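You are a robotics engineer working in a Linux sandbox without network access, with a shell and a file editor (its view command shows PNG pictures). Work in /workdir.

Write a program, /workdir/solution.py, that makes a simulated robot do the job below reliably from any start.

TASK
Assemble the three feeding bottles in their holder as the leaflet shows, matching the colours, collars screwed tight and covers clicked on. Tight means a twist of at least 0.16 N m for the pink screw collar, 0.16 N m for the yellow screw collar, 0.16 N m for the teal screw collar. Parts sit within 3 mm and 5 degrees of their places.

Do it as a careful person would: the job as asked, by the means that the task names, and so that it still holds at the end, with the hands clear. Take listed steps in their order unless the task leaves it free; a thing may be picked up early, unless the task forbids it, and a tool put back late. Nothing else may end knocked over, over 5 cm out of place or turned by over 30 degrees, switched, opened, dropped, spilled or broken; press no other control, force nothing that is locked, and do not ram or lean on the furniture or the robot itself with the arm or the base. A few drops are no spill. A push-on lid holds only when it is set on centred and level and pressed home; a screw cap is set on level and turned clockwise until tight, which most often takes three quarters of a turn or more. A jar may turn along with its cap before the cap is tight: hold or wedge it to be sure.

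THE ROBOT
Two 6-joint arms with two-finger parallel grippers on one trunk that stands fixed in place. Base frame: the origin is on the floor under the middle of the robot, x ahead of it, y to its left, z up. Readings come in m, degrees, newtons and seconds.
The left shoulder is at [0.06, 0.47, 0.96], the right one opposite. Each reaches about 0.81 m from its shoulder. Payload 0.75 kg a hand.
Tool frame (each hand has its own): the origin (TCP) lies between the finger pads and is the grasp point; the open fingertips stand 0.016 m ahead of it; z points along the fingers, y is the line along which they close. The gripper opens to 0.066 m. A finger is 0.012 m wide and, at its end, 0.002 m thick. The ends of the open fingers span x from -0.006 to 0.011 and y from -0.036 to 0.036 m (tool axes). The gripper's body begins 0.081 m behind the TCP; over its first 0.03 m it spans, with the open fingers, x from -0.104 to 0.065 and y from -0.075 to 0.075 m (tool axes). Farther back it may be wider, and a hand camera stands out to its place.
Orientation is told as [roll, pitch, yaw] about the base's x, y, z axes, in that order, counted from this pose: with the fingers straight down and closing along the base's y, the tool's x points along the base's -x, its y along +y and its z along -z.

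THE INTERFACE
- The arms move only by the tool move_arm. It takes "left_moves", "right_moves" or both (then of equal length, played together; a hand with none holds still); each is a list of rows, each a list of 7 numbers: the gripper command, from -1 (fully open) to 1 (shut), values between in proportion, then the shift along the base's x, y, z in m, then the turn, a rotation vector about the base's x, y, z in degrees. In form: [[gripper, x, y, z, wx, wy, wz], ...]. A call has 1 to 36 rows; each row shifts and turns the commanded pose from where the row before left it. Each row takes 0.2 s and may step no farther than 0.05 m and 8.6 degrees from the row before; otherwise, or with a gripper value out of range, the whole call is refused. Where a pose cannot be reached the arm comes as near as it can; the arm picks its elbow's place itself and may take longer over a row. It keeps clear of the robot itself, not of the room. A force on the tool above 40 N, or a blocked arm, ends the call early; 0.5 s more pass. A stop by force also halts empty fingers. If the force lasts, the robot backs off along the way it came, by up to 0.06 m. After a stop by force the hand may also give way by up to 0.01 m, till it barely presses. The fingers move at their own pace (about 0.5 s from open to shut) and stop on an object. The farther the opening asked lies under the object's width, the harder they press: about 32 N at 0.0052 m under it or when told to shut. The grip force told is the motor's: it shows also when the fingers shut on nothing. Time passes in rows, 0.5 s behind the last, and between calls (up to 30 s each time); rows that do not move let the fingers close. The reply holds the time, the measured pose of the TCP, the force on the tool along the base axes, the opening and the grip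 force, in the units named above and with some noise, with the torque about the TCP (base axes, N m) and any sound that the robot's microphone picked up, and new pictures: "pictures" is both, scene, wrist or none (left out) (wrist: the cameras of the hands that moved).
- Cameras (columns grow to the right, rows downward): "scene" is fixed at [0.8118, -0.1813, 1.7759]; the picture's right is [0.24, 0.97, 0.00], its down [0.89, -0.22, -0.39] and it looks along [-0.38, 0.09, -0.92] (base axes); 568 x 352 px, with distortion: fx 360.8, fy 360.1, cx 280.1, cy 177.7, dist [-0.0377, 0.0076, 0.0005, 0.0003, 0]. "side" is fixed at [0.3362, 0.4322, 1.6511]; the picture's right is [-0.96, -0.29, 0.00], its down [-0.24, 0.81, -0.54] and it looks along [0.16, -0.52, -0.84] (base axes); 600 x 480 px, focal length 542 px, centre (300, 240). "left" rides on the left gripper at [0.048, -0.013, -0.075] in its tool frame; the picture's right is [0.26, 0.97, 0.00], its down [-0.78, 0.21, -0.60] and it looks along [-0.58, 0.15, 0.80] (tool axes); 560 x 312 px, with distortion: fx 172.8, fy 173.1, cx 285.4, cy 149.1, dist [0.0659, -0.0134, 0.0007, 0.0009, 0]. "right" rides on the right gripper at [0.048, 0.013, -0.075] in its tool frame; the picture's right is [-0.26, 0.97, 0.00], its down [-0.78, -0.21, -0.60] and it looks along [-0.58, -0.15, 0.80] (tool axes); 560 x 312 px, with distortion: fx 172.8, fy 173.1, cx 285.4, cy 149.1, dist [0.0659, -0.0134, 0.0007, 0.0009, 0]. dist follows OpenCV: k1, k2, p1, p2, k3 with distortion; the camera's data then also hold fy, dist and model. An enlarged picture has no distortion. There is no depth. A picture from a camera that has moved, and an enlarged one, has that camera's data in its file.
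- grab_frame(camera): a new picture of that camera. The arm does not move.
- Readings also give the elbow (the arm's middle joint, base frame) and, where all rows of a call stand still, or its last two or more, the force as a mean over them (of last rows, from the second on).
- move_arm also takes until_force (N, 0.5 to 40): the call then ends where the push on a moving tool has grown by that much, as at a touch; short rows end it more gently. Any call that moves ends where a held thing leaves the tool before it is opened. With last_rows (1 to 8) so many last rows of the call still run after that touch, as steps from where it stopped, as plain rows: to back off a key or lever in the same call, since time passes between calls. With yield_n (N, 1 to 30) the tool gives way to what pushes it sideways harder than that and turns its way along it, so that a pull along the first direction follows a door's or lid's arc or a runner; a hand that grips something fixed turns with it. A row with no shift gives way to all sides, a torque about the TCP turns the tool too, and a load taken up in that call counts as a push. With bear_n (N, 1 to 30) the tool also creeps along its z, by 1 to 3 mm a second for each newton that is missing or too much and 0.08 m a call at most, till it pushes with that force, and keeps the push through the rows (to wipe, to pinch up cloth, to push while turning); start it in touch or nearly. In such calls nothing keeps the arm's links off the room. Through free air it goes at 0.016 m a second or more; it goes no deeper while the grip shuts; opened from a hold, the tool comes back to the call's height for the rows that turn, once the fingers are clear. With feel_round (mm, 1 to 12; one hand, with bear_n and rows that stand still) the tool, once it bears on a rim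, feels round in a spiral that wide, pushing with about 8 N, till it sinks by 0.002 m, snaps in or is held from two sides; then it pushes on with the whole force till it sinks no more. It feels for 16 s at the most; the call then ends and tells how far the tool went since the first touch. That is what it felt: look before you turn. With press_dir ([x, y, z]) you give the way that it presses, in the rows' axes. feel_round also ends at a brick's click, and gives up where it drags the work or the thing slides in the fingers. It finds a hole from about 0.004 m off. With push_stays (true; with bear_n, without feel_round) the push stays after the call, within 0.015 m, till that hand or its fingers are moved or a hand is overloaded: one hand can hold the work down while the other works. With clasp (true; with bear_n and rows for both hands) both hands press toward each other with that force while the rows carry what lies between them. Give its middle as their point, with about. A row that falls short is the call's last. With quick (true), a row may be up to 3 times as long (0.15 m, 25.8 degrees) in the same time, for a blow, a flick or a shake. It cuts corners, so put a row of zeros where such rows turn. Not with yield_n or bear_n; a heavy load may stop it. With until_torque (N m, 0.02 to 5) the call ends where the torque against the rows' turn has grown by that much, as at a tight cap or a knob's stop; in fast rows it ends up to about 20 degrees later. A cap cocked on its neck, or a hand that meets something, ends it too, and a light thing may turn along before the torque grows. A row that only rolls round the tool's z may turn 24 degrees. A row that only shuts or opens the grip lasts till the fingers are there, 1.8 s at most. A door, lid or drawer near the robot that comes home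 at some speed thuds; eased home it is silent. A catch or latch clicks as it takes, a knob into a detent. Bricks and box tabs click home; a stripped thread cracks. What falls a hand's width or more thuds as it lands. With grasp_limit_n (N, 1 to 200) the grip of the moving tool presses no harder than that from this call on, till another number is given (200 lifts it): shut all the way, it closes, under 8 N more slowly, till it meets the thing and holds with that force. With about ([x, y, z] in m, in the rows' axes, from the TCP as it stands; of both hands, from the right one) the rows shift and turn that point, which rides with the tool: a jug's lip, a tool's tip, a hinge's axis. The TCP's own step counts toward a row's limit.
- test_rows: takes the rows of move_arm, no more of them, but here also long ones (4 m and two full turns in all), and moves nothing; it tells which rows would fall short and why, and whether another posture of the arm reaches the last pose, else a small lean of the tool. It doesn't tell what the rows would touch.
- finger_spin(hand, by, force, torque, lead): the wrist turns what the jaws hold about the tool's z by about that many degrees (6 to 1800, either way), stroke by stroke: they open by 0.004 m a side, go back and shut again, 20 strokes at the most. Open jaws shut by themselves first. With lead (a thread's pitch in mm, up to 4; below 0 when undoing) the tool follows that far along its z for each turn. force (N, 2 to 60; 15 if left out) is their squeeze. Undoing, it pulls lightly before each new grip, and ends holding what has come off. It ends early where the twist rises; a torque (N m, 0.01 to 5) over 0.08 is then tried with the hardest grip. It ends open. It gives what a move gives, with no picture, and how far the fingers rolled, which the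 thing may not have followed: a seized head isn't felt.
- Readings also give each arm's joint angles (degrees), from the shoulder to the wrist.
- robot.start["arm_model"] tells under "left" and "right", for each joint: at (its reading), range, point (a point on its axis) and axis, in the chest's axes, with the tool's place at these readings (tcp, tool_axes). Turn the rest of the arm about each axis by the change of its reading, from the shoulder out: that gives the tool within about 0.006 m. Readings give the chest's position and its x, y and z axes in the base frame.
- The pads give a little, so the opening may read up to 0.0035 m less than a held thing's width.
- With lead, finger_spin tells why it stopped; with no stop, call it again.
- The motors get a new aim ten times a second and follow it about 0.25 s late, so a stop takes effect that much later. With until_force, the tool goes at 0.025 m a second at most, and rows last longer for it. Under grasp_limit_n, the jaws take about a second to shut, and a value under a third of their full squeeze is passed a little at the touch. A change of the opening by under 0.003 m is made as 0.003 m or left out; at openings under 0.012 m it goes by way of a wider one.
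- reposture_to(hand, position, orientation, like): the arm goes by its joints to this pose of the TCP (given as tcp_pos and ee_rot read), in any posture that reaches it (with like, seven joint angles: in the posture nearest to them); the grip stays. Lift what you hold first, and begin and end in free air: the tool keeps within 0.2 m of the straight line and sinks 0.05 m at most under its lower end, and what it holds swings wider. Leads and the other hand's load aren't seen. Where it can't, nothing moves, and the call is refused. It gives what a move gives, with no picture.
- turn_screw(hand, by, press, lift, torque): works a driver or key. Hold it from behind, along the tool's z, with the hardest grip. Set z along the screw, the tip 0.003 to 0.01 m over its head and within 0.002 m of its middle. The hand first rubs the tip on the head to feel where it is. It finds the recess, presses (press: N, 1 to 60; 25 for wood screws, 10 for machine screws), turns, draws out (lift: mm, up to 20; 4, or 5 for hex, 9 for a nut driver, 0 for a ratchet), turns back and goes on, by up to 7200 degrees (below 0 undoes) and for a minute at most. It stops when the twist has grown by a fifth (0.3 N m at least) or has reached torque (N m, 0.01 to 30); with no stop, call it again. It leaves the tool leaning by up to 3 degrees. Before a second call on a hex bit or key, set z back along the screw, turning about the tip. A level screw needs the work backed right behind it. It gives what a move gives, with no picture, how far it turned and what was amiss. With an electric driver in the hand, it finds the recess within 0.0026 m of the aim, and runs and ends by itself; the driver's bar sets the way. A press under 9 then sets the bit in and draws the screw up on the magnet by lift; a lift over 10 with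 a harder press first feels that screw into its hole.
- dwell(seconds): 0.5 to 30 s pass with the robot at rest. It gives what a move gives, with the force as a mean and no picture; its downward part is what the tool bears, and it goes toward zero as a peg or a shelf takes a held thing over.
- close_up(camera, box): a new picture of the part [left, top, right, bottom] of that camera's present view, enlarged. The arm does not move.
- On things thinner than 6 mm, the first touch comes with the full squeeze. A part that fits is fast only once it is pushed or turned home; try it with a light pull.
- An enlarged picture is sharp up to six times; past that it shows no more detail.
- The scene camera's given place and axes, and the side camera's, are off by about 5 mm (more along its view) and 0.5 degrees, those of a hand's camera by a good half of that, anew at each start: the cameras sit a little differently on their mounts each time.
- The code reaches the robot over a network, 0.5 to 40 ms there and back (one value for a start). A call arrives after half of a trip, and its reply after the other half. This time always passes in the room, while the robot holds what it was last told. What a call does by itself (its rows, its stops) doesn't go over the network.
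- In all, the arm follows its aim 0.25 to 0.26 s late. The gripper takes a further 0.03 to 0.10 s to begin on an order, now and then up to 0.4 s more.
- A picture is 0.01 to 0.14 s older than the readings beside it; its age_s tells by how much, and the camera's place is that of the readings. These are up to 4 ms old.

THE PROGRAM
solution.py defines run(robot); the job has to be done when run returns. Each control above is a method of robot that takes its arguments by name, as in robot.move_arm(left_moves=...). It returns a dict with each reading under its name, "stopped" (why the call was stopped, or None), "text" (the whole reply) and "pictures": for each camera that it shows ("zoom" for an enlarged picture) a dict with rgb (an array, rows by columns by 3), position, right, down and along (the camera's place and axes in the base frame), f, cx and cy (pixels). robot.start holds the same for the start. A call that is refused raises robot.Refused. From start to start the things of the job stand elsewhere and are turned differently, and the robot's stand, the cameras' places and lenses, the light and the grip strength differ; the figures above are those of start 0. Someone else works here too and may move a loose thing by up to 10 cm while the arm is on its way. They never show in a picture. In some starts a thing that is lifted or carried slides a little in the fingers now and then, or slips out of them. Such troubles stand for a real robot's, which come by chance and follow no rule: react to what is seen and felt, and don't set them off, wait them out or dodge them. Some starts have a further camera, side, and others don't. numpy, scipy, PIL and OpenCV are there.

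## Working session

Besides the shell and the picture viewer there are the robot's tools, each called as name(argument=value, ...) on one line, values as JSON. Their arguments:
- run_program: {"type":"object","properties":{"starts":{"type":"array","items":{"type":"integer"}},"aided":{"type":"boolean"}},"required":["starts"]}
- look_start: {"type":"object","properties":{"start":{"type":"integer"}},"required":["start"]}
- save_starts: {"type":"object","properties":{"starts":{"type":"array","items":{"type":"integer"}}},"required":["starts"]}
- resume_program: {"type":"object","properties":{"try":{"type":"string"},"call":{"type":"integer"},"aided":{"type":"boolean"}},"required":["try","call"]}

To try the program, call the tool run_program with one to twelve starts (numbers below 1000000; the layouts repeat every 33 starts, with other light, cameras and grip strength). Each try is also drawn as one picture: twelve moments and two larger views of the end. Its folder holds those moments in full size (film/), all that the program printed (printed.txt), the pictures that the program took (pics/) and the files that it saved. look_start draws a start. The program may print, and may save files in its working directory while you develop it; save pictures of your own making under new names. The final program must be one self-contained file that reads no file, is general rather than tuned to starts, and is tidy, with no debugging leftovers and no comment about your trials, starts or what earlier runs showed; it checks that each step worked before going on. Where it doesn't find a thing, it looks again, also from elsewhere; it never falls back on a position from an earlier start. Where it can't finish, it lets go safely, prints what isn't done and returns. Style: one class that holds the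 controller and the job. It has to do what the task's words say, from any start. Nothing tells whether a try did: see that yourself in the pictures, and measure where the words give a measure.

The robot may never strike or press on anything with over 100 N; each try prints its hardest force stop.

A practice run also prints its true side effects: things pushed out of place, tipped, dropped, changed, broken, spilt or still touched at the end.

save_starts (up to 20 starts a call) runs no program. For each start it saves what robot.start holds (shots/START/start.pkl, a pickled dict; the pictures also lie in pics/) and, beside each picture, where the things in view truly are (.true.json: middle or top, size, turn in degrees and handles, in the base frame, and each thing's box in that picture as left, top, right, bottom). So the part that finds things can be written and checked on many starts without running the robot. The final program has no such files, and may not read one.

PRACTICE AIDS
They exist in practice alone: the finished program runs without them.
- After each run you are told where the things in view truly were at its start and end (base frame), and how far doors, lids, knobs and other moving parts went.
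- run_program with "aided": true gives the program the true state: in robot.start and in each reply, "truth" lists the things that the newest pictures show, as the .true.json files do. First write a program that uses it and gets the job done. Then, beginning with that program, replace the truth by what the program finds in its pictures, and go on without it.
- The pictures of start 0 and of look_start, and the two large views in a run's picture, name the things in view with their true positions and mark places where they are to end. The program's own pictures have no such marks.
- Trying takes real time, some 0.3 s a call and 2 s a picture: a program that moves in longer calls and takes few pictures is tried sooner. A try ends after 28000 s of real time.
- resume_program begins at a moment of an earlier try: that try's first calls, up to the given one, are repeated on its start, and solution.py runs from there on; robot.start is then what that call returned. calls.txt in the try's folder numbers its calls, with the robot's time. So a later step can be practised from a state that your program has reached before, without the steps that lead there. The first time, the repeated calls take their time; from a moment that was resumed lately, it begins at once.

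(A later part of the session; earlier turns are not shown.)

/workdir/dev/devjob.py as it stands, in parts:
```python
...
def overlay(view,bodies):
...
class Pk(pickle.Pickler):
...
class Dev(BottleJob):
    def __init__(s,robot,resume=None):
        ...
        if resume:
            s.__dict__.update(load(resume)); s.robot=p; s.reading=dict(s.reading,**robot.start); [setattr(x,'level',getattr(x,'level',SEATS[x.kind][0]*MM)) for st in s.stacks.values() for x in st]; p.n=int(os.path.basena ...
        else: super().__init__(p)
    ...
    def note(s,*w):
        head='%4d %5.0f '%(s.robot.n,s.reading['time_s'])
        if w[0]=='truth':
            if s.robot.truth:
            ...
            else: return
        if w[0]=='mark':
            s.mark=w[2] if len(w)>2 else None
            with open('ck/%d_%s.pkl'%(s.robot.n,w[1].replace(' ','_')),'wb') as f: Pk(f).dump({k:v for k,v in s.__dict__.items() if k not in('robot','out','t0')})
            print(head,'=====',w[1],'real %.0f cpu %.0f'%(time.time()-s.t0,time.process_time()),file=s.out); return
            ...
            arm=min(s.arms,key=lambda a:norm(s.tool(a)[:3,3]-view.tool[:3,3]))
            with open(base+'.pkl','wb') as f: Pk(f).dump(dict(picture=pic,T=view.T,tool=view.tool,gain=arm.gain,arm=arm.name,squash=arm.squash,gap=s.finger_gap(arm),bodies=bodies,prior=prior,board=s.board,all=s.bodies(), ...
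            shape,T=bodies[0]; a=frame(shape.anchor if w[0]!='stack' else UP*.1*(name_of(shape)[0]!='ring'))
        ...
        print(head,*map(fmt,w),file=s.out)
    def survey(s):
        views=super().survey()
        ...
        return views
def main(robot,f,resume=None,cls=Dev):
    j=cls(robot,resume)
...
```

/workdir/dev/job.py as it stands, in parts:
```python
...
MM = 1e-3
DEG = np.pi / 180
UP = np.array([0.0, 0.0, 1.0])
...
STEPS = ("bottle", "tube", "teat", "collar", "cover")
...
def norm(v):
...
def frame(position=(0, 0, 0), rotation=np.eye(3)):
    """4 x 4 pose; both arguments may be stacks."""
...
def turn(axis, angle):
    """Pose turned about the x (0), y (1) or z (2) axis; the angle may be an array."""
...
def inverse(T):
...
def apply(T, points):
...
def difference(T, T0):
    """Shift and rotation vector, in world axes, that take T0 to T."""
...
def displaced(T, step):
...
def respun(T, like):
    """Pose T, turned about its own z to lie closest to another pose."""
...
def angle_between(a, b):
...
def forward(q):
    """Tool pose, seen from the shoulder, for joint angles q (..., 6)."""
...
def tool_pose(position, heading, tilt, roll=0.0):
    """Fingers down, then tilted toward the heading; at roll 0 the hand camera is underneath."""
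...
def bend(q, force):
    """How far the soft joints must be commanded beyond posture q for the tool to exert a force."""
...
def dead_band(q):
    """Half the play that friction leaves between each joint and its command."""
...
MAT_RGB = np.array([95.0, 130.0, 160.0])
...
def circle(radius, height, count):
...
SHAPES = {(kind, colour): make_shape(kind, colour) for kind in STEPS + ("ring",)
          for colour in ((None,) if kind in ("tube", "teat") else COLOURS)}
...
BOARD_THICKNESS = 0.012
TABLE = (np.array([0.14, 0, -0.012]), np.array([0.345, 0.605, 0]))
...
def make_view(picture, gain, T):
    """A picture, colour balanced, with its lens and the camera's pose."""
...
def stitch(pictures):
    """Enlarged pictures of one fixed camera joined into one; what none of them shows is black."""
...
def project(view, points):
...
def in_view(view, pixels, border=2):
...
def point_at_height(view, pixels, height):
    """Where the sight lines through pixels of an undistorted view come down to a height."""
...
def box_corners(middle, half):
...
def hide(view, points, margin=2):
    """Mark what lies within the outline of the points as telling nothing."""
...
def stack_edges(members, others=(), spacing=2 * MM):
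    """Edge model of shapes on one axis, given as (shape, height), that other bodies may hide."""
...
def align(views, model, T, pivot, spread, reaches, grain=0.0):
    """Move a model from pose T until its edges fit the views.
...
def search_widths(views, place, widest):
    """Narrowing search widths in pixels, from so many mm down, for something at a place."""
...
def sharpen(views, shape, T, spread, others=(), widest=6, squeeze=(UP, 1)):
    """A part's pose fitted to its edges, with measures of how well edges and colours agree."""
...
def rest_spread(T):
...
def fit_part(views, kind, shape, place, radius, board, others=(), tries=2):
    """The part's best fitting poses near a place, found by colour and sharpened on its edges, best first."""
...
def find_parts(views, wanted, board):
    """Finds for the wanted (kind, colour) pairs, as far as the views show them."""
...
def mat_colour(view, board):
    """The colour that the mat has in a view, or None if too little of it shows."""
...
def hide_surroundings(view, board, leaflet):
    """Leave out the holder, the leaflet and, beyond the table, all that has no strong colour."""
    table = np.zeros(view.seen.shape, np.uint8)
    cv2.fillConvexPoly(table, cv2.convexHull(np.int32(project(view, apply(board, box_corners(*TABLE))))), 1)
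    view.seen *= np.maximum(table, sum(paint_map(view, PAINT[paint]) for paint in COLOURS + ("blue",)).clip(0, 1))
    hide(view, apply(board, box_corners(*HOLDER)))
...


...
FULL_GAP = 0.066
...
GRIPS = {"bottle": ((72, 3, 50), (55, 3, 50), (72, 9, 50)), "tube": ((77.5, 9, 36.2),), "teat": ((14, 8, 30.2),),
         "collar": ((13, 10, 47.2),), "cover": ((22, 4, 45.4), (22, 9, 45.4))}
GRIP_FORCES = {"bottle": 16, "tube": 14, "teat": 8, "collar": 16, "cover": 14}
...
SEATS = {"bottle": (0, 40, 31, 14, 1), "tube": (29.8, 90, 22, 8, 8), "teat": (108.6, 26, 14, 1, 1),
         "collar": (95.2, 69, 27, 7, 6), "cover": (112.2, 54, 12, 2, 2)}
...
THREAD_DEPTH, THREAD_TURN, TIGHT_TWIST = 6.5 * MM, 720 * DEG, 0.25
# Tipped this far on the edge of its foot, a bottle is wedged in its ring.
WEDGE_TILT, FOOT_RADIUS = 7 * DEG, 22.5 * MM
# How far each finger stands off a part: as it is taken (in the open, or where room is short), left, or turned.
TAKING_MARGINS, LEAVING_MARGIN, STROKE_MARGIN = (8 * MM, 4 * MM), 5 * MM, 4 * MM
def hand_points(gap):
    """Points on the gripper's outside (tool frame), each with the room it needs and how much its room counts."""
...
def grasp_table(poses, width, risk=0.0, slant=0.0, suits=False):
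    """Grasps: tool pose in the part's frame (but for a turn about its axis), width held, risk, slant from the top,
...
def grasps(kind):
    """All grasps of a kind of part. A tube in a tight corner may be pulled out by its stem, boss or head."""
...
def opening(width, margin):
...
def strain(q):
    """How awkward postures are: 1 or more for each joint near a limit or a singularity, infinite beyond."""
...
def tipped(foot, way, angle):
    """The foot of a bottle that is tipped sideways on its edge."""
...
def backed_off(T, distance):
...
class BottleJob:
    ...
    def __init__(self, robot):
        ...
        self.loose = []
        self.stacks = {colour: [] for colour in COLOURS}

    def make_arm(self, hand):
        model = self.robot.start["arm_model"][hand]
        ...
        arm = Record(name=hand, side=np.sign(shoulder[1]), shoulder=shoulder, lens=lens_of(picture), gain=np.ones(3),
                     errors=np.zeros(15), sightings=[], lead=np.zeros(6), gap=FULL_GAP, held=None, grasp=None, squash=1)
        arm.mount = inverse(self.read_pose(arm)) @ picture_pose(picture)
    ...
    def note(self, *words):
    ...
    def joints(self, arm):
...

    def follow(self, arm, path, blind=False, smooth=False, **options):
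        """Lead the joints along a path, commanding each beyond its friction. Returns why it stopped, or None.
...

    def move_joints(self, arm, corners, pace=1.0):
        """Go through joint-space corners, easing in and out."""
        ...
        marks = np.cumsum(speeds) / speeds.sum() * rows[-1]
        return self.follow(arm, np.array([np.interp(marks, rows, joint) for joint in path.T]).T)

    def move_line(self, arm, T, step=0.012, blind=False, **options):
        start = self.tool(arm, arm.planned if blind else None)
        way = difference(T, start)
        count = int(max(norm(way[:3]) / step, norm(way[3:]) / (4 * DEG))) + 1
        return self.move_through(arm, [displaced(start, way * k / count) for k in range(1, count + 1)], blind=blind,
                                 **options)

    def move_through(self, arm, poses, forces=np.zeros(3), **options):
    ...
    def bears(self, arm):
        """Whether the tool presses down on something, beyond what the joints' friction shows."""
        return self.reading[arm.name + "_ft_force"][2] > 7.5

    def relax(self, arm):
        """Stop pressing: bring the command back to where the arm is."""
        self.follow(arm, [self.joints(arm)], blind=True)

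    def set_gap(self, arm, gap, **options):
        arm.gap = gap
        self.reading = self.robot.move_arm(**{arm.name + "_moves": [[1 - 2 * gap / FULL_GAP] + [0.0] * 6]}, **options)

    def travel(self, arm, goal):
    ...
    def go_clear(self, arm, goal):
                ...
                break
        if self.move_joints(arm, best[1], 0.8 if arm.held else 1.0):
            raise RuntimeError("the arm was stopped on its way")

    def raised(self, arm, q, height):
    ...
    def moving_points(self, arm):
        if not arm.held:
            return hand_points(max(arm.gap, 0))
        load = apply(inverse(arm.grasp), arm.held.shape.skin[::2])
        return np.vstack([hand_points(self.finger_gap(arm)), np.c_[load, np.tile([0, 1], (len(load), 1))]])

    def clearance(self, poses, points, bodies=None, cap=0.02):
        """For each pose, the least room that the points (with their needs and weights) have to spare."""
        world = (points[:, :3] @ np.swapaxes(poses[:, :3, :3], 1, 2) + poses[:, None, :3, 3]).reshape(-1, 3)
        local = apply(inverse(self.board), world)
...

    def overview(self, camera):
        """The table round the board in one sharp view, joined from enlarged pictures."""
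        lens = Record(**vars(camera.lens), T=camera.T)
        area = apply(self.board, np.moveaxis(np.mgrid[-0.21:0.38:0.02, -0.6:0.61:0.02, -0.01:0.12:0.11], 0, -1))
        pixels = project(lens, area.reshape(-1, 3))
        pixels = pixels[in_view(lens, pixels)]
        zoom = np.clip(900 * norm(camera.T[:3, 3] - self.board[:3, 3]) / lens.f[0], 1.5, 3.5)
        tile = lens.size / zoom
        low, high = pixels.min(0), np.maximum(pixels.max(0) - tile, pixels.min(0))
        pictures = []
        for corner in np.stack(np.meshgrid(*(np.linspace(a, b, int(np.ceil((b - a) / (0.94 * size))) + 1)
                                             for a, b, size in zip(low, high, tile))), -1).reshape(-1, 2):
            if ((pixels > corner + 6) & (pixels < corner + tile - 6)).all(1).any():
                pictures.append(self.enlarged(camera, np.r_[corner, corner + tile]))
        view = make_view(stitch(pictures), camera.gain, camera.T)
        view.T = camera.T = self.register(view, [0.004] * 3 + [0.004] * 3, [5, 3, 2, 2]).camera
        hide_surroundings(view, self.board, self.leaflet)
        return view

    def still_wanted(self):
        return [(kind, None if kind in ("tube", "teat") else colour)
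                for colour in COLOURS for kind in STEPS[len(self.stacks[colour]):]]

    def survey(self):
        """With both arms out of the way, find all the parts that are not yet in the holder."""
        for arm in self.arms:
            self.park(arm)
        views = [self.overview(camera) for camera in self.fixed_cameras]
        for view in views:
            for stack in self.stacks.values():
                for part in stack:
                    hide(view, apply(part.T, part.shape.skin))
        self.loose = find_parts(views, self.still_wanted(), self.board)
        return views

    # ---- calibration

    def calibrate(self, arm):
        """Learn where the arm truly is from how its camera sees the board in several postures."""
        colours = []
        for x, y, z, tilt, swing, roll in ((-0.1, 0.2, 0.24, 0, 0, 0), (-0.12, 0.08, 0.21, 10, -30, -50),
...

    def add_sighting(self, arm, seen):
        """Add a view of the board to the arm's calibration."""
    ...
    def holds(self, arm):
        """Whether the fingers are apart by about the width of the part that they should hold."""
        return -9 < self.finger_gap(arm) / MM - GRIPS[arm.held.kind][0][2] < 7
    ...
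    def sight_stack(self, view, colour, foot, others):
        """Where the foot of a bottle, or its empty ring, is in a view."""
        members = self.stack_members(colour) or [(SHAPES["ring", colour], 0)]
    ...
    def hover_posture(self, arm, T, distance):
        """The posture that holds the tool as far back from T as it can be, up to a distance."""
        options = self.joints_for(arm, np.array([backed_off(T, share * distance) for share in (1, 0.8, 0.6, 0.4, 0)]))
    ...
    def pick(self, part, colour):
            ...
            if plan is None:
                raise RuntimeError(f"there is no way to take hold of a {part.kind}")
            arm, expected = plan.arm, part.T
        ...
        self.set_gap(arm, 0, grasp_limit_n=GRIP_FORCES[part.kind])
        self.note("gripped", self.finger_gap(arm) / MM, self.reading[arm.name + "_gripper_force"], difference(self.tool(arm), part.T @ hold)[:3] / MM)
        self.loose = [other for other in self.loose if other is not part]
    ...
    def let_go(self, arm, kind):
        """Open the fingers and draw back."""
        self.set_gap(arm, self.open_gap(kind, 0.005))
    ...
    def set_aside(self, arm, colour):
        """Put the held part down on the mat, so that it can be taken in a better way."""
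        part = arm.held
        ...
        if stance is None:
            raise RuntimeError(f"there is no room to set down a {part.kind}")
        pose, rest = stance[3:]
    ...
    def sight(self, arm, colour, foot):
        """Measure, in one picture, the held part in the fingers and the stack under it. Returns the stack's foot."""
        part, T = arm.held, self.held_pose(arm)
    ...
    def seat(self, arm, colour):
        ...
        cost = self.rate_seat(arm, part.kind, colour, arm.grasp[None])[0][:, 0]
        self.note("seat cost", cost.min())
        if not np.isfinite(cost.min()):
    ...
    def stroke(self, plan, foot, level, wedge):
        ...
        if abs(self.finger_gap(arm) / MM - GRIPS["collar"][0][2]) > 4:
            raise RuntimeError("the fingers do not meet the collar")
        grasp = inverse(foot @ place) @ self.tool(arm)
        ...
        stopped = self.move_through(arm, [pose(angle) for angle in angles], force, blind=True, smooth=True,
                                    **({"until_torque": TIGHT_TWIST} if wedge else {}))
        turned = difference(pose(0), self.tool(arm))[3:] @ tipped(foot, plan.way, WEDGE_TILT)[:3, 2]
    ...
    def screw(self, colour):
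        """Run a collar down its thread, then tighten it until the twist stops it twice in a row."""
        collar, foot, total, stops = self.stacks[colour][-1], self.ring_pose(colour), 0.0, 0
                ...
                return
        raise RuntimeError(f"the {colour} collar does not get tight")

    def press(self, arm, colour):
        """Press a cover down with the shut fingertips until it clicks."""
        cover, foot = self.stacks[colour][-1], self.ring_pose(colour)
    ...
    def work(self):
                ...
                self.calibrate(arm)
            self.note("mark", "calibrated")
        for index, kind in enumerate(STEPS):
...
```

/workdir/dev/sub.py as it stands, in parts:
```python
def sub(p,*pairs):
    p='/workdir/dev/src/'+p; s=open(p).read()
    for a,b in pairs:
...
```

```bash
cd /workdir/dev; python - <<'E'
from sub import sub
s=open('src/60_job.py').read()
a=s.index('    def follow(self'); b=s.index('    def move_joints(')
s=s[:a]+'''    def command(self, arm, rows, **options):
        self.reading = self.robot.move_arm(**{arm.name + "_moves": rows}, **options)
        self.clicked |= any(word in self.reading["text"].partition("heard:")[2] for word in ("snap", "click"))
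        return self.reading["stopped"]

    def follow(self, arm, path, blind=False, lead=None, **options):
        """Lead the joints along a path, commanding each beyond its friction, or by a fixed lead.

        The path starts where the arm is measured to be or, if blind, where the last path ended.
        Returns whether a torque limit among the options ended it; any other stop is a mishap.
        """
        last, ahead = arm.planned, arm.lead
        if not blind:
            last = self.joints(arm)
            ahead = np.clip(ahead - (last - arm.reached), -dead_band(last), dead_band(last))
        aim, rows, stopped = forward(last + ahead), [], None
        grip = float(np.clip(1 - 2 * arm.gap / FULL_GAP, -1, 1))
        for q in path:
            ahead, last = np.clip(ahead + 10 * (q - last), -dead_band(q), dead_band(q)) if lead is None else lead, q
            step = difference(forward(q + ahead), aim)
            count = int(max(norm(step[:3]) / 0.049, norm(step[3:]) / (8.5 * DEG))) + 1
            rows += [[grip, *(step[:3] / count).tolist(), *(step[3:] / count / DEG).tolist()]] * count
            aim = forward(q + ahead)
        while rows and not stopped:
            stopped, rows = self.command(arm, rows[:36], **options), rows[36:]
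        arm.reached = self.joints(arm)
        arm.planned, arm.lead = (arm.reached, np.zeros(6)) if stopped else (last, ahead)
        if stopped and not ("until_torque" in options and "torque" in stopped):
            raise RuntimeError(stopped)
        return bool(stopped)

'''+s[b:]
a=s.index('    def overview(self'); b=s.index('    def add_sighting(')
s=s[:a]+'''    def overview(self, camera):
        """The table round the board in one sharp view, joined from enlarged pictures."""
        lens = Record(**vars(camera.lens), T=camera.T)
        area = apply(self.board, np.moveaxis(np.mgrid[-0.21:0.38:0.02, -0.6:0.61:0.02, -0.01:0.12:0.11], 0, -1))
        pixels = project(lens, area.reshape(-1, 3))
        pixels = pixels[in_view(lens, pixels)]
        zoom = np.clip(900 * norm(camera.T[:3, 3] - self.board[:3, 3]) / lens.f[0], 1.5, 3.5)
        tile = lens.size / zoom
        low, high = pixels.min(0), np.maximum(pixels.max(0) - tile, pixels.min(0))
        pictures = []
        for corner in np.stack(np.meshgrid(*(np.linspace(a, b, int(np.ceil((b - a) / (0.94 * size))) + 1)
                                             for a, b, size in zip(low, high, tile))), -1).reshape(-1, 2):
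            if ((pixels > corner + 6) & (pixels < corner + tile - 6)).all(1).any():
                pictures.append(self.enlarged(camera, np.r_[corner, corner + tile]))
        view = make_view(stitch(pictures), camera.gain, camera.T)
        fit = self.register(view, [0.004] * 3 + [0.004] * 3, [5, 3, 2, 2])
        if fit.support > 0.25:
            view.T = camera.T = fit.camera
        hide_surroundings(view, self.board, self.leaflet)
        for stack in self.stacks.values():
            for part in stack:
                hide(view, apply(part.T, part.shape.skin))
        return view

    def still_wanted(self):
        return [(kind, None if kind in ("tube", "teat") else colour)
                for colour in COLOURS for kind in STEPS[len(self.stacks[colour]):]]

    def survey(self, closely=False):
        """Find the parts that are not yet in the holder, with the fixed cameras and, if closely, the hands' too."""
        for arm in self.arms:
            self.park(arm)
        views = [self.overview(camera) for camera in self.fixed_cameras]
        for arm in self.arms if closely else ():
            for lookout in ((-0.1, 0.38, 0.3, 0, 15, 0), (-0.05, 0.12, 0.3, 0, 0, 0), (0, 0.25, 0.3, 0, 0, 150)):
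                if self.look_from(arm, *lookout):
                    views.append(self.overview(Record(name=arm.name, lens=arm.lens, gain=arm.gain,
                                                      T=self.tool(arm) @ self.camera_mount(arm))))
        self.loose = find_parts(views, self.still_wanted(), self.board)
        self.note("survey", views)

    def look_from(self, arm, x, y, z, tilt, swing, roll):
        """Go to a place over the arm's side of the board, or as near as it reaches. Returns whether it could."""
        place = apply(self.board, np.array([x, arm.side * y, z]))
        outward = (place - arm.shoulder) * [1, 1, 0]
        T = tool_pose(place, np.arctan2(outward[1], outward[0]) + arm.side * swing * DEG, tilt * DEG,
                      arm.side * roll * DEG)
        options = self.joints_for(arm, frame(-outward * np.arange(0, 0.4, 0.02)[:, None]) @ T)
        usable = np.flatnonzero(options[:, 2] > 45 * DEG)
        if len(usable):
            self.travel(arm, options[usable[0]])
        return len(usable) > 0

    # ---- calibration

    def calibrate(self, arm):
        """Learn where the arm truly is from how its camera sees the board in several postures."""
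        colours = []
        for lookout in ((-0.1, 0.2, 0.24, 0, 0, 0), (-0.12, 0.08, 0.21, 10, -30, -50), (-0.12, 0.1, 0.2, 35, -25, -130),
                        (-0.15, 0.05, 0.2, 25, 0, 0), (-0.1, 0.1, 0.2, 35, 20, 40), (-0.1, 0.22, 0.22, 20, 35, 70),
                        (-0.05, 0.15, 0.21, 45, 15, 140)):
            if self.look_from(arm, *lookout):
                view = self.hand_view(arm)
                colour = mat_colour(make_view(view.picture, 1, view.T), self.board)
                if colour is not None:
                    colours.append(colour)
                    arm.gain = MAT_RGB / np.median(colours, 0)
                    self.add_sighting(arm, view)
        if len(arm.sightings) < 4:
            raise RuntimeError(f"the {arm.name} hand's camera does not make out the board")

'''+s[b:]
open('src/60_job.py','w').write(s)
sub('60_job.py',
('''        self.stacks = {colour: [] for colour in COLOURS}
''','''        self.stacks = {colour: [] for colour in COLOURS}
        self.clicked = False
'''),
('''errors=np.zeros(15), sightings=[], lead=np.zeros(6), gap=FULL_GAP, held=None, grasp=None, squash=1)''',
 '''errors=np.zeros(15), sightings=[], lead=np.zeros(6), gap=FULL_GAP, held=None)'''),
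('''        return self.follow(arm, np.array([np.interp(marks''','''        self.follow(arm, np.array([np.interp(marks'''),
('''        return self.move_through(arm, [displaced(start, way * k / count) for k in range(1, count + 1)], blind=blind,
                                 **options)
''','''        self.move_through(arm, [displaced(start, way * k / count) for k in range(1, count + 1)])
'''),
('''    def move_line(self, arm, T, step=0.012, blind=False, **options):
        start = self.tool(arm, arm.planned if blind else None)
''','''    def move_line(self, arm, T, step=0.012):
        start = self.tool(arm)
'''),
('''        self.follow(arm, [self.joints(arm)], blind=True)
''','''        self.follow(arm, [self.joints(arm)], blind=True, lead=np.zeros(6))

    def lift(self, arm, height):
        """Go straight up by a height, or as far as the arm reaches."""
        options = frame(UP * np.linspace(height, 0, 9)[:, None]) @ self.tool(arm)
        usable = self.joints_for(arm, options)[:, 2] > min(self.joints(arm)[2] - DEG, 24 * DEG)
        self.move_line(arm, options[np.argmax(usable)], 0.008)
'''),
('''        self.reading = self.robot.move_arm(**{arm.name + "_moves": [[1 - 2 * gap / FULL_GAP] + [0.0] * 6]}, **options)
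''','''        if self.command(arm, [[1 - 2 * gap / FULL_GAP] + [0.0] * 6], **options):
            arm.planned, arm.reached, arm.lead = self.joints(arm), self.joints(arm), np.zeros(6)
'''),
('''        if self.move_joints(arm, best[1], 0.8 if arm.held else 1.0):
            raise RuntimeError("the arm was stopped on its way")
''','''        self.move_joints(arm, best[1], 0.8 if arm.held else 1.0)
'''),
('''        if not arm.held:
            return hand_points(max(arm.gap, 0))
        load = apply(inverse(arm.grasp), arm.held.shape.skin[::2])
        return np.vstack([hand_points(self.finger_gap(arm)), np.c_[load, np.tile([0, 1], (len(load), 1))]])
''','''        if not arm.held:
            return hand_points(arm.gap)
        return np.vstack([hand_points(self.finger_gap(arm)), self.load_points(arm)])

    def load_points(self, arm):
        load = apply(inverse(arm.held.grasp), arm.held.shape.skin[::2])
        return np.c_[load, np.tile([0, 1], (len(load), 1))]
'''))
sub('40_vision.py',
('''    table = np.zeros(view.seen.shape, np.uint8)
    cv2.fillConvexPoly(table, cv2.convexHull(np.int32(project(view, apply(board, box_corners(*TABLE))))), 1)
''','''    pixels = np.moveaxis(np.mgrid[:view.size[0]:4.0, :view.size[1]:4.0], 0, -1).swapaxes(0, 1)
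    ground = apply(inverse(board), point_at_height(view, pixels, board[2, 3] - BOARD_THICKNESS))
    table = cv2.resize(np.uint8((np.abs(ground - TABLE[0]) < TABLE[1])[..., :2].all(-1)), tuple(view.size.tolist()))
'''))
sub('50_hand.py',
('''# Tipped this far on the edge of its foot, a bottle is wedged in its ring.
WEDGE_TILT, FOOT_RADIUS = 7 * DEG, 22.5 * MM
''','''# Tipped this far on the edge of its foot, a bottle is wedged in its ring, more and more firmly.
WEDGE_TILTS, FOOT_RADIUS = np.array([6, 7.5, 9]) * DEG, 22.5 * MM
'''))
E
cat > src/80_act.py <<'E'

    # ---- seeing single parts

    def neighbours(self, T, without=()):
        return [(shape, pose) for shape, pose in self.bodies(without) if norm(pose[:3, 3] - T[:3, 3]) < 0.18]

    def locate(self, arm, part, radius):
        """Measure where a loose part is, within a distance of where it was last seen."""
        view = self.hand_view(arm, apply(part.T, part.shape.skin), radius + 0.008)
        others = self.neighbours(part.T, [part])
        finds = [sharpen([view], part.shape, part.T, rest_spread(part.T), others, 6 if radius else 2.5)]
        if radius:
            finds += fit_part([view], part.kind, part.shape, apply(part.T, part.shape.anchor), radius, self.board, others)
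        best = max(finds, key=lambda find: find.support * (find.share + 1))
        self.note("locate", part.kind, view, [(part.shape, best.T)], part.T, best.share, best.support)
        if best.support < 0.5 or best.support + best.share < 0.75:
            raise RuntimeError(f"a {part.kind} is not where it was seen")
        part.T = respun(best.T, part.T)

    def holds(self, arm):
        """Whether the fingers are apart by about the width of the part that they should hold."""
        return arm.held is not None and 0.4 * arm.held.width < self.finger_gap(arm) < arm.held.width + 0.014

    def held_pose(self, arm):
        return self.tool(arm) @ inverse(arm.held.grasp)

    def inspect(self, arm, also=np.zeros((0, 3))):
        """Measure how the held part sits in the fingers. Returns the view, which also shows the points given."""
        part = arm.held
        if not self.holds(arm):
            raise RuntimeError(f"a {part.kind} is not in the fingers")
        view = self.hand_view(arm, np.vstack([apply(self.held_pose(arm), part.shape.skin), also]), 0.008)
        T, pads = view.tool @ inverse(part.grasp), view.tool @ frame(UP * 0.008)
        others = self.neighbours(T)

        def better(best, starts, squashes):
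            for start in starts:
                for squash in squashes:
                    find = sharpen([view], part.shape, start, [0.004] * 3 + [0.15] * 3, others, 4, (pads[:3, 1], squash))
                    if find.support > best.support:
                        best, best.squash = find, squash
            return best

        best = better(Record(support=-1), [T], [part.squash])
        for enough, axis, swings, slides in ((0.92, 1, (-5, 5), (0,)), (0.8, 1, (-12, 0, 12), (-5, 5)),
                                             (0.8, 1, (-30, -20, 20, 30), (0,)), (0.6, 2, (-25, -12, 12, 25), (0,)),
                                             (0.6, 0, (-20, 20), (0,)), (0.6, 1, (-45, 0, 45), (-12, -6))):
            if best.support < enough:
                best = better(best, [frame(UP * slide * MM) @ pads @ turn(axis, swing * DEG) @ inverse(pads) @ T
                                     for swing in swings for slide in slides], [part.squash])
        if part.kind == "teat":
            best = better(best, [best.T], part.squash + np.array([0, -0.02, 0.02, -0.05, 0.05, -0.09, 0.09]))
        self.note("inspect", part.kind, view, [(part.shape, best.T)], T, best.squash, best.support)
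        view.shows_part = best.support > 0.45
        if view.shows_part:
            part.grasp, part.squash = inverse(respun(best.T, T)) @ view.tool, best.squash
        return view

    def sight_stack(self, view, colour, foot, others=()):
        """Where the foot of a bottle, or its empty ring, is in a view."""
        members = [(part.shape, part.level) for part in self.stacks[colour]] or [(SHAPES["ring", colour], 0)]
        top = UP * max(height + shape.height for shape, height in members)
        foot = frame([*foot[:2, 3], self.ring_pose(colour)[2, 3]], self.board[:3, :3])
        fit = align([view], stack_edges(members, others), foot, top, [0.003] * 3 + [0.01] * 3,
                    search_widths([view], apply(foot, top), 4), 0.25 * MM)
        self.note("stack", colour, view, [(shape, fit.T @ frame(UP * height)) for shape, height in members], foot, fit.count, fit.support)
        return frame(apply(fit.T, top) - top, self.board[:3, :3]) if fit.support > 0.3 else foot

    def sight(self, arm, colour, foot):
        """Measure, in one picture, the held part in the fingers and the stack under it. Returns the stack's foot."""
        part = arm.held
        view = self.inspect(arm, apply(foot, circle(0.028, {"bottle": 0.012, "tube": 0.07}.get(part.kind, 0.09), 12)))
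        if not view.shows_part:
            raise RuntimeError(f"a {part.kind} sits oddly in the fingers")
        return self.sight_stack(view, colour, foot, [(part.shape, self.held_pose(arm))])

    def check_place(self, arm, part, colour, foot, rest):
        """Look for a part that is not yet counted to a stack on top of it; it should rest so high over its place.

        It is added to the stack if it sits well, and to the loose parts if it sits askew. Returns whether it sits well.
        """
        part.level = SEATS[part.kind][0] * MM + rest
        part.T = foot @ frame(UP * part.level)
        view = self.hand_view(arm, apply(part.T, part.shape.skin), 0.016)
        place = self.sight_stack(view, colour, foot, [(part.shape, part.T)]) @ frame(UP * part.level)
        others, best = self.neighbours(place), Record(support=0)
        for above, heading, tilt in [(0, 0, 0), (4, 0, 0), (8, 0, 0), (-4, 0, 0)] + [(4, k, 12) for k in range(0, 360, 60)]:
            if best.support < 0.85 or not tilt:
                start = place @ frame(UP * above * MM) @ turn(2, heading * DEG) @ turn(1, tilt * DEG)
                find = sharpen([view], part.shape, start, [0.002] * 2 + [0.004] + [0.1] * 3, others, 4)
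                best = max(best, find, key=lambda find: find.support - 0.02 * (find is not best))
        if best.support < 0.5:
            return False
        self.note("seated", part.kind, view, [(part.shape, best.T)], place, best.share, best.support)
        off = apply(inverse(place) @ best.T, part.shape.anchor) - part.shape.anchor
        if norm(off[:2]) > 4 * MM or off[2] > 4.5 * MM or angle_between(best.T[:3, 2], UP) > 5 * DEG:
            part.T = best.T
            self.loose.append(part)
            return False
        part.T = self.ring_pose(colour) @ frame(UP * part.level)
        self.stacks[colour].append(part)
        return True

    # ---- taking and setting down

    def hover_posture(self, arm, T, distance):
        """The posture that holds the tool as far back from T as it can be, up to a distance."""
        options = self.joints_for(arm, np.array([backed_off(T, share * distance) for share in (1, 0.8, 0.6, 0.4, 0)]))
        return options[np.argmin(np.minimum(strain(options), 50) + 3 * np.arange(5) + 99 * np.isnan(options).any(1))]

    def pick(self, part, colour, plan):
        """Take a loose part that is meant for a ring. Returns the plan that it was in the end taken by."""
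        for _ in range(4):
            arm, expected = plan.arm, part.T
            self.note("plan", arm.name, plan.cost, plan.direct, plan.width / MM, angle_between(plan.pose[:3, 2], -part.T[:3, 2]) / DEG)
            arm.gap = opening(plan.width, plan.margin)
            self.travel(arm, self.hover_posture(arm, plan.pose, 0.065))
            self.locate(arm, part, 0.012)
            change = difference(part.T @ frame(part.shape.anchor), expected @ frame(part.shape.anchor))
            if norm(change[:3]) < 0.004 and norm(change[3:]) < 5 * DEG:
                break
            plan = self.plan_pick(part, colour)
            if plan is None:
                raise RuntimeError(f"there is no way to take hold of a {part.kind}")
        else:
            raise RuntimeError(f"a {part.kind} does not keep still")
        hold = inverse(expected) @ plan.pose
        self.move_line(arm, backed_off(part.T @ hold, 0.025))
        self.locate(arm, part, 0)
        self.move_line(arm, part.T @ hold, 0.008)
        self.settle(arm, part.T @ hold, 1.5 * MM, 1.5 * MM, 3)
        self.set_gap(arm, 0, grasp_limit_n=GRIP_FORCES[part.kind])
        self.note("gripped", self.finger_gap(arm) / MM, self.reading[arm.name + "_gripper_force"], difference(self.tool(arm), part.T @ hold)[:3] / MM)
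        self.loose = [other for other in self.loose if other is not part]
        part.grasp, part.width, part.squash = inverse(part.T) @ self.tool(arm), plan.width, 0.83 if part.kind == "teat" else 1
        arm.held = part
        if self.holds(arm):
            self.set_gap(arm, 0)
            self.lift_clear(arm)
        self.inspect(arm)
        return plan

    def lift_clear(self, arm):
        """Lift the held part out of whatever it stands in."""
        heights = np.arange(0.03, 0.11, 0.01)
        room = self.clearance(frame(UP * heights[:, None]) @ self.tool(arm), self.load_points(arm))
        self.lift(arm, heights[np.argmax(np.minimum(room, 3 * MM))])

    def let_go(self, arm, width):
        """Open the fingers and draw back."""
        self.set_gap(arm, opening(width, LEAVING_MARGIN))
        arm.held = None
        self.move_line(arm, self.tool(arm, self.hover_posture(arm, self.tool(arm), 0.04)), 0.01)

    def set_aside(self, arm, colour):
        """Put the held part down on the mat, so that it can be taken in a better way."""
        part = arm.held
        finishes = [(other, self.seat_costs(other, part.kind, colour)) for other in self.arms]
        for _ in range(3):
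            grasp = part.grasp
            stance = self.best_stance(part, [(arm, grasp_table(grasp, part.width).view(np.recarray), np.zeros(1))], finishes)
            if stance is None:
                raise RuntimeError(f"there is no room to set down a {part.kind}")
            self.note("aside", stance.cost, stance.rest[:3, 3], stance.rest[:3, 2])
            self.travel(arm, self.joints_for(arm, frame(UP * 0.03) @ stance.pose))
            self.inspect(arm)
            if angle_between(inverse(grasp)[:3, 2], inverse(part.grasp)[:3, 2]) < 6 * DEG:
                break
        pose = stance.pose @ inverse(grasp) @ part.grasp
        self.move_line(arm, frame(UP * 0.008) @ pose, 0.008)
        self.move_line(arm, pose, 0.004)
        self.settle(arm, pose, 3 * MM, 1.5 * MM)
        if self.bears(arm):
            self.relax(arm)
        part.T = stance.rest
        self.loose.append(part)
        self.let_go(arm, part.width)

    def seat(self, arm, colour):
        """Bring the held part to its place on a ring's stack, or set it aside if its grasp does not allow that."""
        part, foot = arm.held, self.ring_pose(colour)
        height, clear, line_up, entered, drop = np.array(SEATS[part.kind]) * MM
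        cost = self.rate_seat(arm, part.kind, colour, grasp_table(part.grasp, part.width).view(np.recarray))[:, 0]
        self.note("seat cost", cost.min())
        if cost.min() > 7:
            return self.set_aside(arm, colour)
        spin = self.TURNS[np.argmin(cost)]

        def pose(above):
            return foot @ frame(UP * (height + above)) @ spin @ part.grasp

        self.travel(arm, self.joints_for(arm, pose(clear)))
        foot = self.sight(arm, colour, foot)
        for _ in range(8):
            self.move_line(arm, pose(line_up), 0.006)
            foot = self.sight(arm, colour, foot)
            self.settle(arm, pose(line_up), {"bottle": 1.5, "tube": 2, "collar": 1}.get(part.kind, 0.6) * MM)
            self.note("lined", difference(self.held_pose(arm), pose(line_up) @ inverse(part.grasp)) / np.repeat([MM, DEG], 3))
            self.move_line(arm, pose(entered), 0.003)
            foot = self.sight(arm, colour, foot)
            off = difference(self.held_pose(arm), pose(entered) @ inverse(part.grasp))
            self.note("down", off / np.repeat([MM, DEG], 3), self.reading[arm.name + "_ft_force"])
            if off[2] < 4 * MM:
                break
            self.relax(arm)
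        else:
            raise RuntimeError(f"the {part.kind} does not go onto the {colour} bottle's place")
        if drop < entered:
            self.move_line(arm, frame(UP * (drop - entered)) @ self.tool(arm), 0.004)
        if self.bears(arm):
            self.relax(arm)
        self.let_go(arm, part.width)
        part.fast, part.turned = part.kind not in ("collar", "cover"), 0.0
        if not self.check_place(arm, part, colour, foot, THREAD_DEPTH * (part.kind == "collar")):
            raise RuntimeError(f"the {part.kind} of the {colour} bottle does not sit well")

    # ---- screwing and pressing

    def stroke(self, plan, foot, level):
        """Grip a collar and turn it clockwise, with its bottle pressed down and, as planned, tipped to wedge it.

        Returns how far it turned, and whether the twist stopped it.
        """
        arm, place = plan.arm, frame(UP * level) @ turn(2, plan.first)
        self.settle(arm, foot @ place @ plan.hold, MM, 2 * MM, 2)
        self.set_gap(arm, 0, grasp_limit_n=200)
        if abs(self.finger_gap(arm) / MM - GRIPS["collar"][0][2]) > 4:
            raise RuntimeError("the fingers do not meet the collar")
        grasp, q = inverse(foot @ place) @ self.tool(arm), self.joints(arm)
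        lead = dead_band(q) * [0, 1, 1, 0, 0, 0] * np.sign(bend(q, -UP))
        down, side = -(11 if plan.lean else 13) * UP, plan.way * 18 * plan.lean
        shares = np.linspace(0, 1, 5 if plan.lean else 1)

        def pose(turned, share=1.0):
            return tipped(foot, plan.way, share * plan.lean) @ place @ turn(2, -turned) @ grasp

        self.move_through(arm, [pose(0, share) for share in shares], down + np.outer(shares, side), lead=lead)
        self.note("leaning", difference(self.tool(arm), pose(0)) / np.repeat([MM, DEG], 3), self.reading[arm.name + "_ft_force"])
        self.note("truth", foot)
        sweep = plan.first - plan.last
        angles = np.linspace(0, sweep, int(sweep / ((2 if plan.lean else 7) * DEG)) + 2)[1:]
        tight = self.move_through(arm, [pose(angle) for angle in angles], down + side, blind=True, lead=lead,
                                  **({"until_torque": TIGHT_TWIST} if plan.lean else {}))
        turned = difference(pose(0), self.tool(arm))[3:] @ tipped(foot, plan.way, plan.lean)[:3, 2]
        self.note("stroke", plan.lean / DEG, turned / DEG, tight, difference(self.tool(arm), pose(turned)) / np.repeat([MM, DEG], 3), self.reading[arm.name + "_ft_force"], self.reading[arm.name + "_moment"][2])
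        self.note("truth", foot)
        if plan.lean:
            self.move_through(arm, [pose(turned, share) for share in shares[::-1]], down / 2, blind=True, lead=lead)
        self.relax(arm)
        self.set_gap(arm, opening(GRIPS["collar"][0][2] * MM, STROKE_MARGIN))
        self.note("truth", foot)
        return turned, tight

    def screw(self, colour):
        """Run a collar down its thread, then tighten it until the twist stops it twice in a row."""
        collar, foot, stops = self.stacks[colour][-1], self.ring_pose(colour), 0
        width, seat = GRIPS["collar"][0][2] * MM, SEATS["collar"][0] * MM
        for lean in (0, *WEDGE_TILTS):
            plan, turned = self.plan_strokes(colour, lean), 0.0
            arm, goal = plan.arm, collar.turned + 110 * DEG if lean else THREAD_TURN - 25 * DEG
            self.note("strokes", arm.name, plan.first / DEG, plan.last / DEG, plan.cost, plan.way, np.degrees(np.arccos(-plan.hold[2, 2])))
            arm.gap = opening(width, STROKE_MARGIN)
            self.travel(arm, self.hover_posture(arm, collar.T @ turn(2, plan.first) @ plan.hold, 0.04))
            while (collar.turned < goal or stops == 1) and stops < 2:
                arc = [foot @ frame(UP * collar.level) @ turn(2, plan.first - angle) @ plan.hold
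                       for angle in np.linspace(turned, 0, int(abs(turned) / (8 * DEG)) + 2)]
                self.move_line(arm, arc[0], 0.01)
                self.move_through(arm, arc[1:])
                foot = self.sight_stack(self.hand_view(arm, apply(collar.T, collar.shape.skin), 0.02), colour, foot)
                turned, tight = self.stroke(plan, foot, collar.level)
                collar.turned += max(turned, 10 * DEG)
                collar.level = seat + THREAD_DEPTH * max(1 - collar.turned / THREAD_TURN, 0)
                stops = stops + 1 if tight and (stops == 0 or turned < 12 * DEG) else 0
            self.let_go(arm, width)
            if stops == 2:
                break
        else:
            raise RuntimeError(f"the {colour} collar does not get tight")
        collar.fast = self.check_place(arm, self.stacks[colour].pop(), colour, foot, 0)
        if not collar.fast:
            raise RuntimeError(f"the {colour} collar is not down on its bottle")

    def hover_over_stack(self, kind, colour):
        """Bring the arm that can best work there over the place of a part in a stack. Returns the arm."""
        holds = grasps(kind)
        holds = holds[holds.suits & (holds.slant > 17 * DEG) & (holds.slant < 62 * DEG)]
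        options = []
        for arm in self.arms:
            cost, poses = self.rate(arm, self.seat_pose(kind, colour), holds, LEAVING_MARGIN, self.bodies(), (0, 0.05))
            best = np.unravel_index(np.argmin(cost + holds.slant), cost.shape)
            options.append((cost[best] + holds.slant[best[1]], arm, poses[best]))
        cost, arm, pose = min(options, key=lambda option: option[0])
        if not np.isfinite(cost):
            raise RuntimeError(f"no hand gets to the {colour} bottle")
        arm.gap = opening(holds.width[0], LEAVING_MARGIN)
        self.travel(arm, self.hover_posture(arm, pose, 0.05))
        return arm

    def press(self, colour):
        """Press a cover down with the shut fingertips until it clicks."""
        cover, foot = self.stacks[colour][-1], self.ring_pose(colour)
        arm = self.hover_over_stack("cover", colour)
        attitude, top = self.tool(arm)[:3, :3], UP * (cover.level + cover.shape.height)

        def pose(above):
            return frame(apply(foot, top) + UP * above, attitude) @ frame([-0.005, 0, -0.016])

        self.lift(arm, max(pose(0.015)[2, 3] - self.tool(arm)[2, 3], 0))
        arm.gap = 0.002
        self.move_line(arm, pose(0.012))
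        foot = self.sight_stack(self.hand_view(arm, apply(cover.T, cover.shape.skin), 0.02), colour, foot)
        self.settle(arm, pose(0.008), 1.5 * MM)
        self.move_line(arm, pose(0), 0.004)
        drift = np.zeros(6)
        for force in range(6, 60, 5):
            self.move_through(arm, [displaced(pose(0), -drift)], -force * UP, blind=True)
            drift += difference(self.tool(arm), pose(0)) * [0.7, 0.7, 0, 0.7, 0.7, 0]
            self.note("press", force, difference(self.tool(arm), pose(0)) / np.repeat([MM, DEG], 3), self.reading[arm.name + "_ft_force"], self.clicked)
            if self.clicked or norm(self.reading[arm.name + "_ft_force"]) > 34:
                break
        self.relax(arm)
        self.lift(arm, 0.03)
        cover.fast = self.clicked
        if not cover.fast:
            self.loose.append(self.stacks[colour].pop())
            raise RuntimeError(f"the {colour} cover does not click")

    # ---- the job

    def undone(self, kind):
        """The colours of the bottles for which that step is still to be done."""
        index = STEPS.index(kind)
        return [colour for colour, stack in self.stacks.items() if len(stack) <= index or not stack[index].fast]

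    def advance(self, kind):
        """Do the next thing for a step: fasten a part that is in its place, or fetch one."""
        for colour in self.undone(kind):
            if len(self.stacks[colour]) > STEPS.index(kind):
                return self.screw(colour) if kind == "collar" else self.press(colour)
        parts = [part for part in self.loose if part.kind == kind]
        leftward = sum(apply(inverse(self.board), part.T[:3, 3])[1] for part in parts) > 0
        for detours in (False, True):
            for colour in self.undone(kind)[::-1 if leftward else 1]:
                plans = [(self.plan_pick(part, colour, detours), part) for part in parts if part.colour in (None, colour)]
                plans = [(plan, part) for plan, part in plans if plan and (detours or plan.cost < 4.5)]
                if plans:
                    plan, part = min(plans, key=lambda option: option[0].cost)
                    plan = self.pick(part, colour, plan)
                    self.clicked = False
                    return self.seat(plan.arm, colour) if plan.direct else self.set_aside(plan.arm, colour)
        raise RuntimeError(f"no {kind} is to be seen within reach")

    def free_hands(self, kind):
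        """After a mishap: stop pressing, set down what a hand still holds, and draw back."""
        for arm in self.arms:
            self.relax(arm)
            if self.holds(arm):
                self.lift_clear(arm)
                self.set_aside(arm, arm.held.colour or self.undone(kind)[0])
            elif self.tool(arm)[2, 3] < self.board[2, 3] + 0.18:
                arm.held = None
                self.set_gap(arm, min(self.finger_gap(arm) + 2 * LEAVING_MARGIN, FULL_GAP))
                self.lift(arm, 0.05)
            arm.held = None

    def take_stock(self, kind, closely=False):
        """Find the parts for a step; look on the stacks, and with the hands' cameras, for those that are missing."""
        def missing():
            return sum(wanted == kind for wanted, _ in self.still_wanted()) - sum(part.kind == kind for part in self.loose)

        self.survey(closely)
        for colour in self.undone(kind):
            own = None if kind in ("tube", "teat") else colour
            found = own and any(part.kind == kind and part.colour == own for part in self.loose)
            if missing() and len(self.stacks[colour]) == STEPS.index(kind) and not found:
                part = Record(kind=kind, colour=own, shape=SHAPES[kind, own], fast=kind not in ("collar", "cover"), turned=0.0)
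                self.check_place(self.hover_over_stack(kind, colour), part, colour, self.ring_pose(colour),
                                 THREAD_DEPTH * (kind == "collar"))
        if missing() and not closely:
            self.take_stock(kind, True)

    def complete(self, kind):
        """Do one step of the leaflet for all three bottles, going on after mishaps."""
        mishaps, idle, fresh = 0, 0, False
        while self.undone(kind):
            before = len(self.undone(kind))
            try:
                if not fresh:
                    self.free_hands(kind)
                    self.take_stock(kind, closely=idle > 3)
                    fresh = True
                if self.undone(kind):
                    self.advance(kind)
            except self.MISHAPS as mishap:
                print(f"Trying again: {mishap}")
                self.note("mishap", mishap)
                mishaps, fresh = mishaps + 1, False
            idle = idle + 1 if len(self.undone(kind)) == before else 0
            self.note("mark", f"{kind} {len(self.undone(kind))}")
            if idle > 12:
                raise RuntimeError(f"the {kind}s do not get into their places")

    def prepare(self):
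        for arm in self.arms:
            self.park(arm)
        self.find_board()
        for arm in self.arms:
            self.calibrate(arm)
        self.note("mark", "calibrated")

    def work(self):
        if self.board is None:
            self.prepare()
        for kind in STEPS:
            self.complete(kind)
        for arm in self.arms:
            self.park(arm)
E
python - <<'E'
import sys; sys.path.insert(0,'/workdir/dev')
from sub import sub
sub('60_job.py',('''        self.clicked = False
''','''        self.clicked = False
        self.MISHAPS = (RuntimeError, ValueError, robot.Refused)
'''))
s=open('/workdir/dev/devjob.py').read()
a=s.index('    def survey(s):'); b=s.index('def main(')
s=s[:a]+'''    def note_survey(s,views):
        for k,v in enumerate(views): cv2.imwrite('v/%04d_survey%d.jpg'%(s.robot.n,k),overlay(v,[(p.shape,p.T) for p in s.loose]))
        if len(s.loose)<len(s.still_wanted()) or len(s.loose)==15:
          with open('v/%04d_survey.pkl'%s.robot.n,'wb') as f: Pk(f).dump(dict(views=[Record(**dict(vars(v),rgb=cv2.imencode('.png',v.rgb.clip(0,255).astype(np.uint8))[1],code=None,seen=cv2.imencode('.png',(v.seen*255).astype(np.uint8))[1])) for v in views],board=s.board,leaflet=s.leaflet,wanted=s.still_wanted(),truth=s.robot.start.get('truth')))
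        s.note('surveyed',len(s.loose),'of',len(s.still_wanted()),' '.join('%s%s:t%.0f/q%.2f'%((p.colour or '')[:1],p.kind[:3],np.degrees(np.arccos(p.T[2,2])),p.quality) for p in s.loose))
'''+s[b:]
a=s.index("        if w[0]=='truth':"); b=s.index("        if w[0]=='mark':")
s=s[:a]+'''        if w[0]=='survey': return s.note_survey(w[1])
        if w[0]=='mishap': w=['MISHAP',str(w[1])[:150],'@',' '.join('%s:%d'%(f.name,f.lineno) for f in traceback.extract_tb(w[1].__traceback__)[1:])]
        if w[0]=='truth':
            if s.robot.truth:
                s.robot.grab_frame(camera='scene'); c=min(COLOURS,key=lambda c:norm(s.ring_pose(c)[:3,3]-w[1][:3,3]))
                t=[t for t in s.robot.truth if (c in t['name'] and t['centre'][2]>.8) or 'holder' in t['name']]; y={x['name'][-6:]:x['yaw'] for x in t}
                w=['  T',' | '.join('%s %s y%.0f t%s'%(t['name'][-6:],t['centre'][2],t['yaw'],t['tilt']) for t in t),'REL %.0f'%((y.get('collar',0)-y.get('bottle',0))%360)]
            else: return
'''+s[b:]
s=s.replace("squash=arm.squash,","squash=getattr(arm.held,'squash',1),").replace("if k not in('robot','out','t0')","if k not in('robot','out','t0','MISHAPS')")
s=s.replace("s.robot=p; s.reading=","s.robot=p; s.MISHAPS=(RuntimeError,ValueError,robot.Refused); s.clicked=getattr(s,'clicked',False); s.reading=")
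open('/workdir/dev/devjob.py','w').write(s)
E
cd /workdir/dev; python build.py; python -c "import devjob"; python -m pyflakes job.py 2>/dev/null | head
cat > /workdir/solution.py <<'E'
import sys; sys.path.insert(0,'/workdir/dev')
from devjob import *
def screws(j):
    for c in COLOURS:
        for p in j.stacks[c]: p.fast=p.kind!='collar'; p.turned=0.0
        j.stacks[c][-1].level+=THREAD_DEPTH
    j.screw('yellow'); j.note('mark','y')
    j.screw('teal'); j.note('mark','t')
def run(robot):
    main(robot,screws,'/workdir/runs/012_start49/ck/369_collar_teal.pkl')
E
```

```text
(no output)
```

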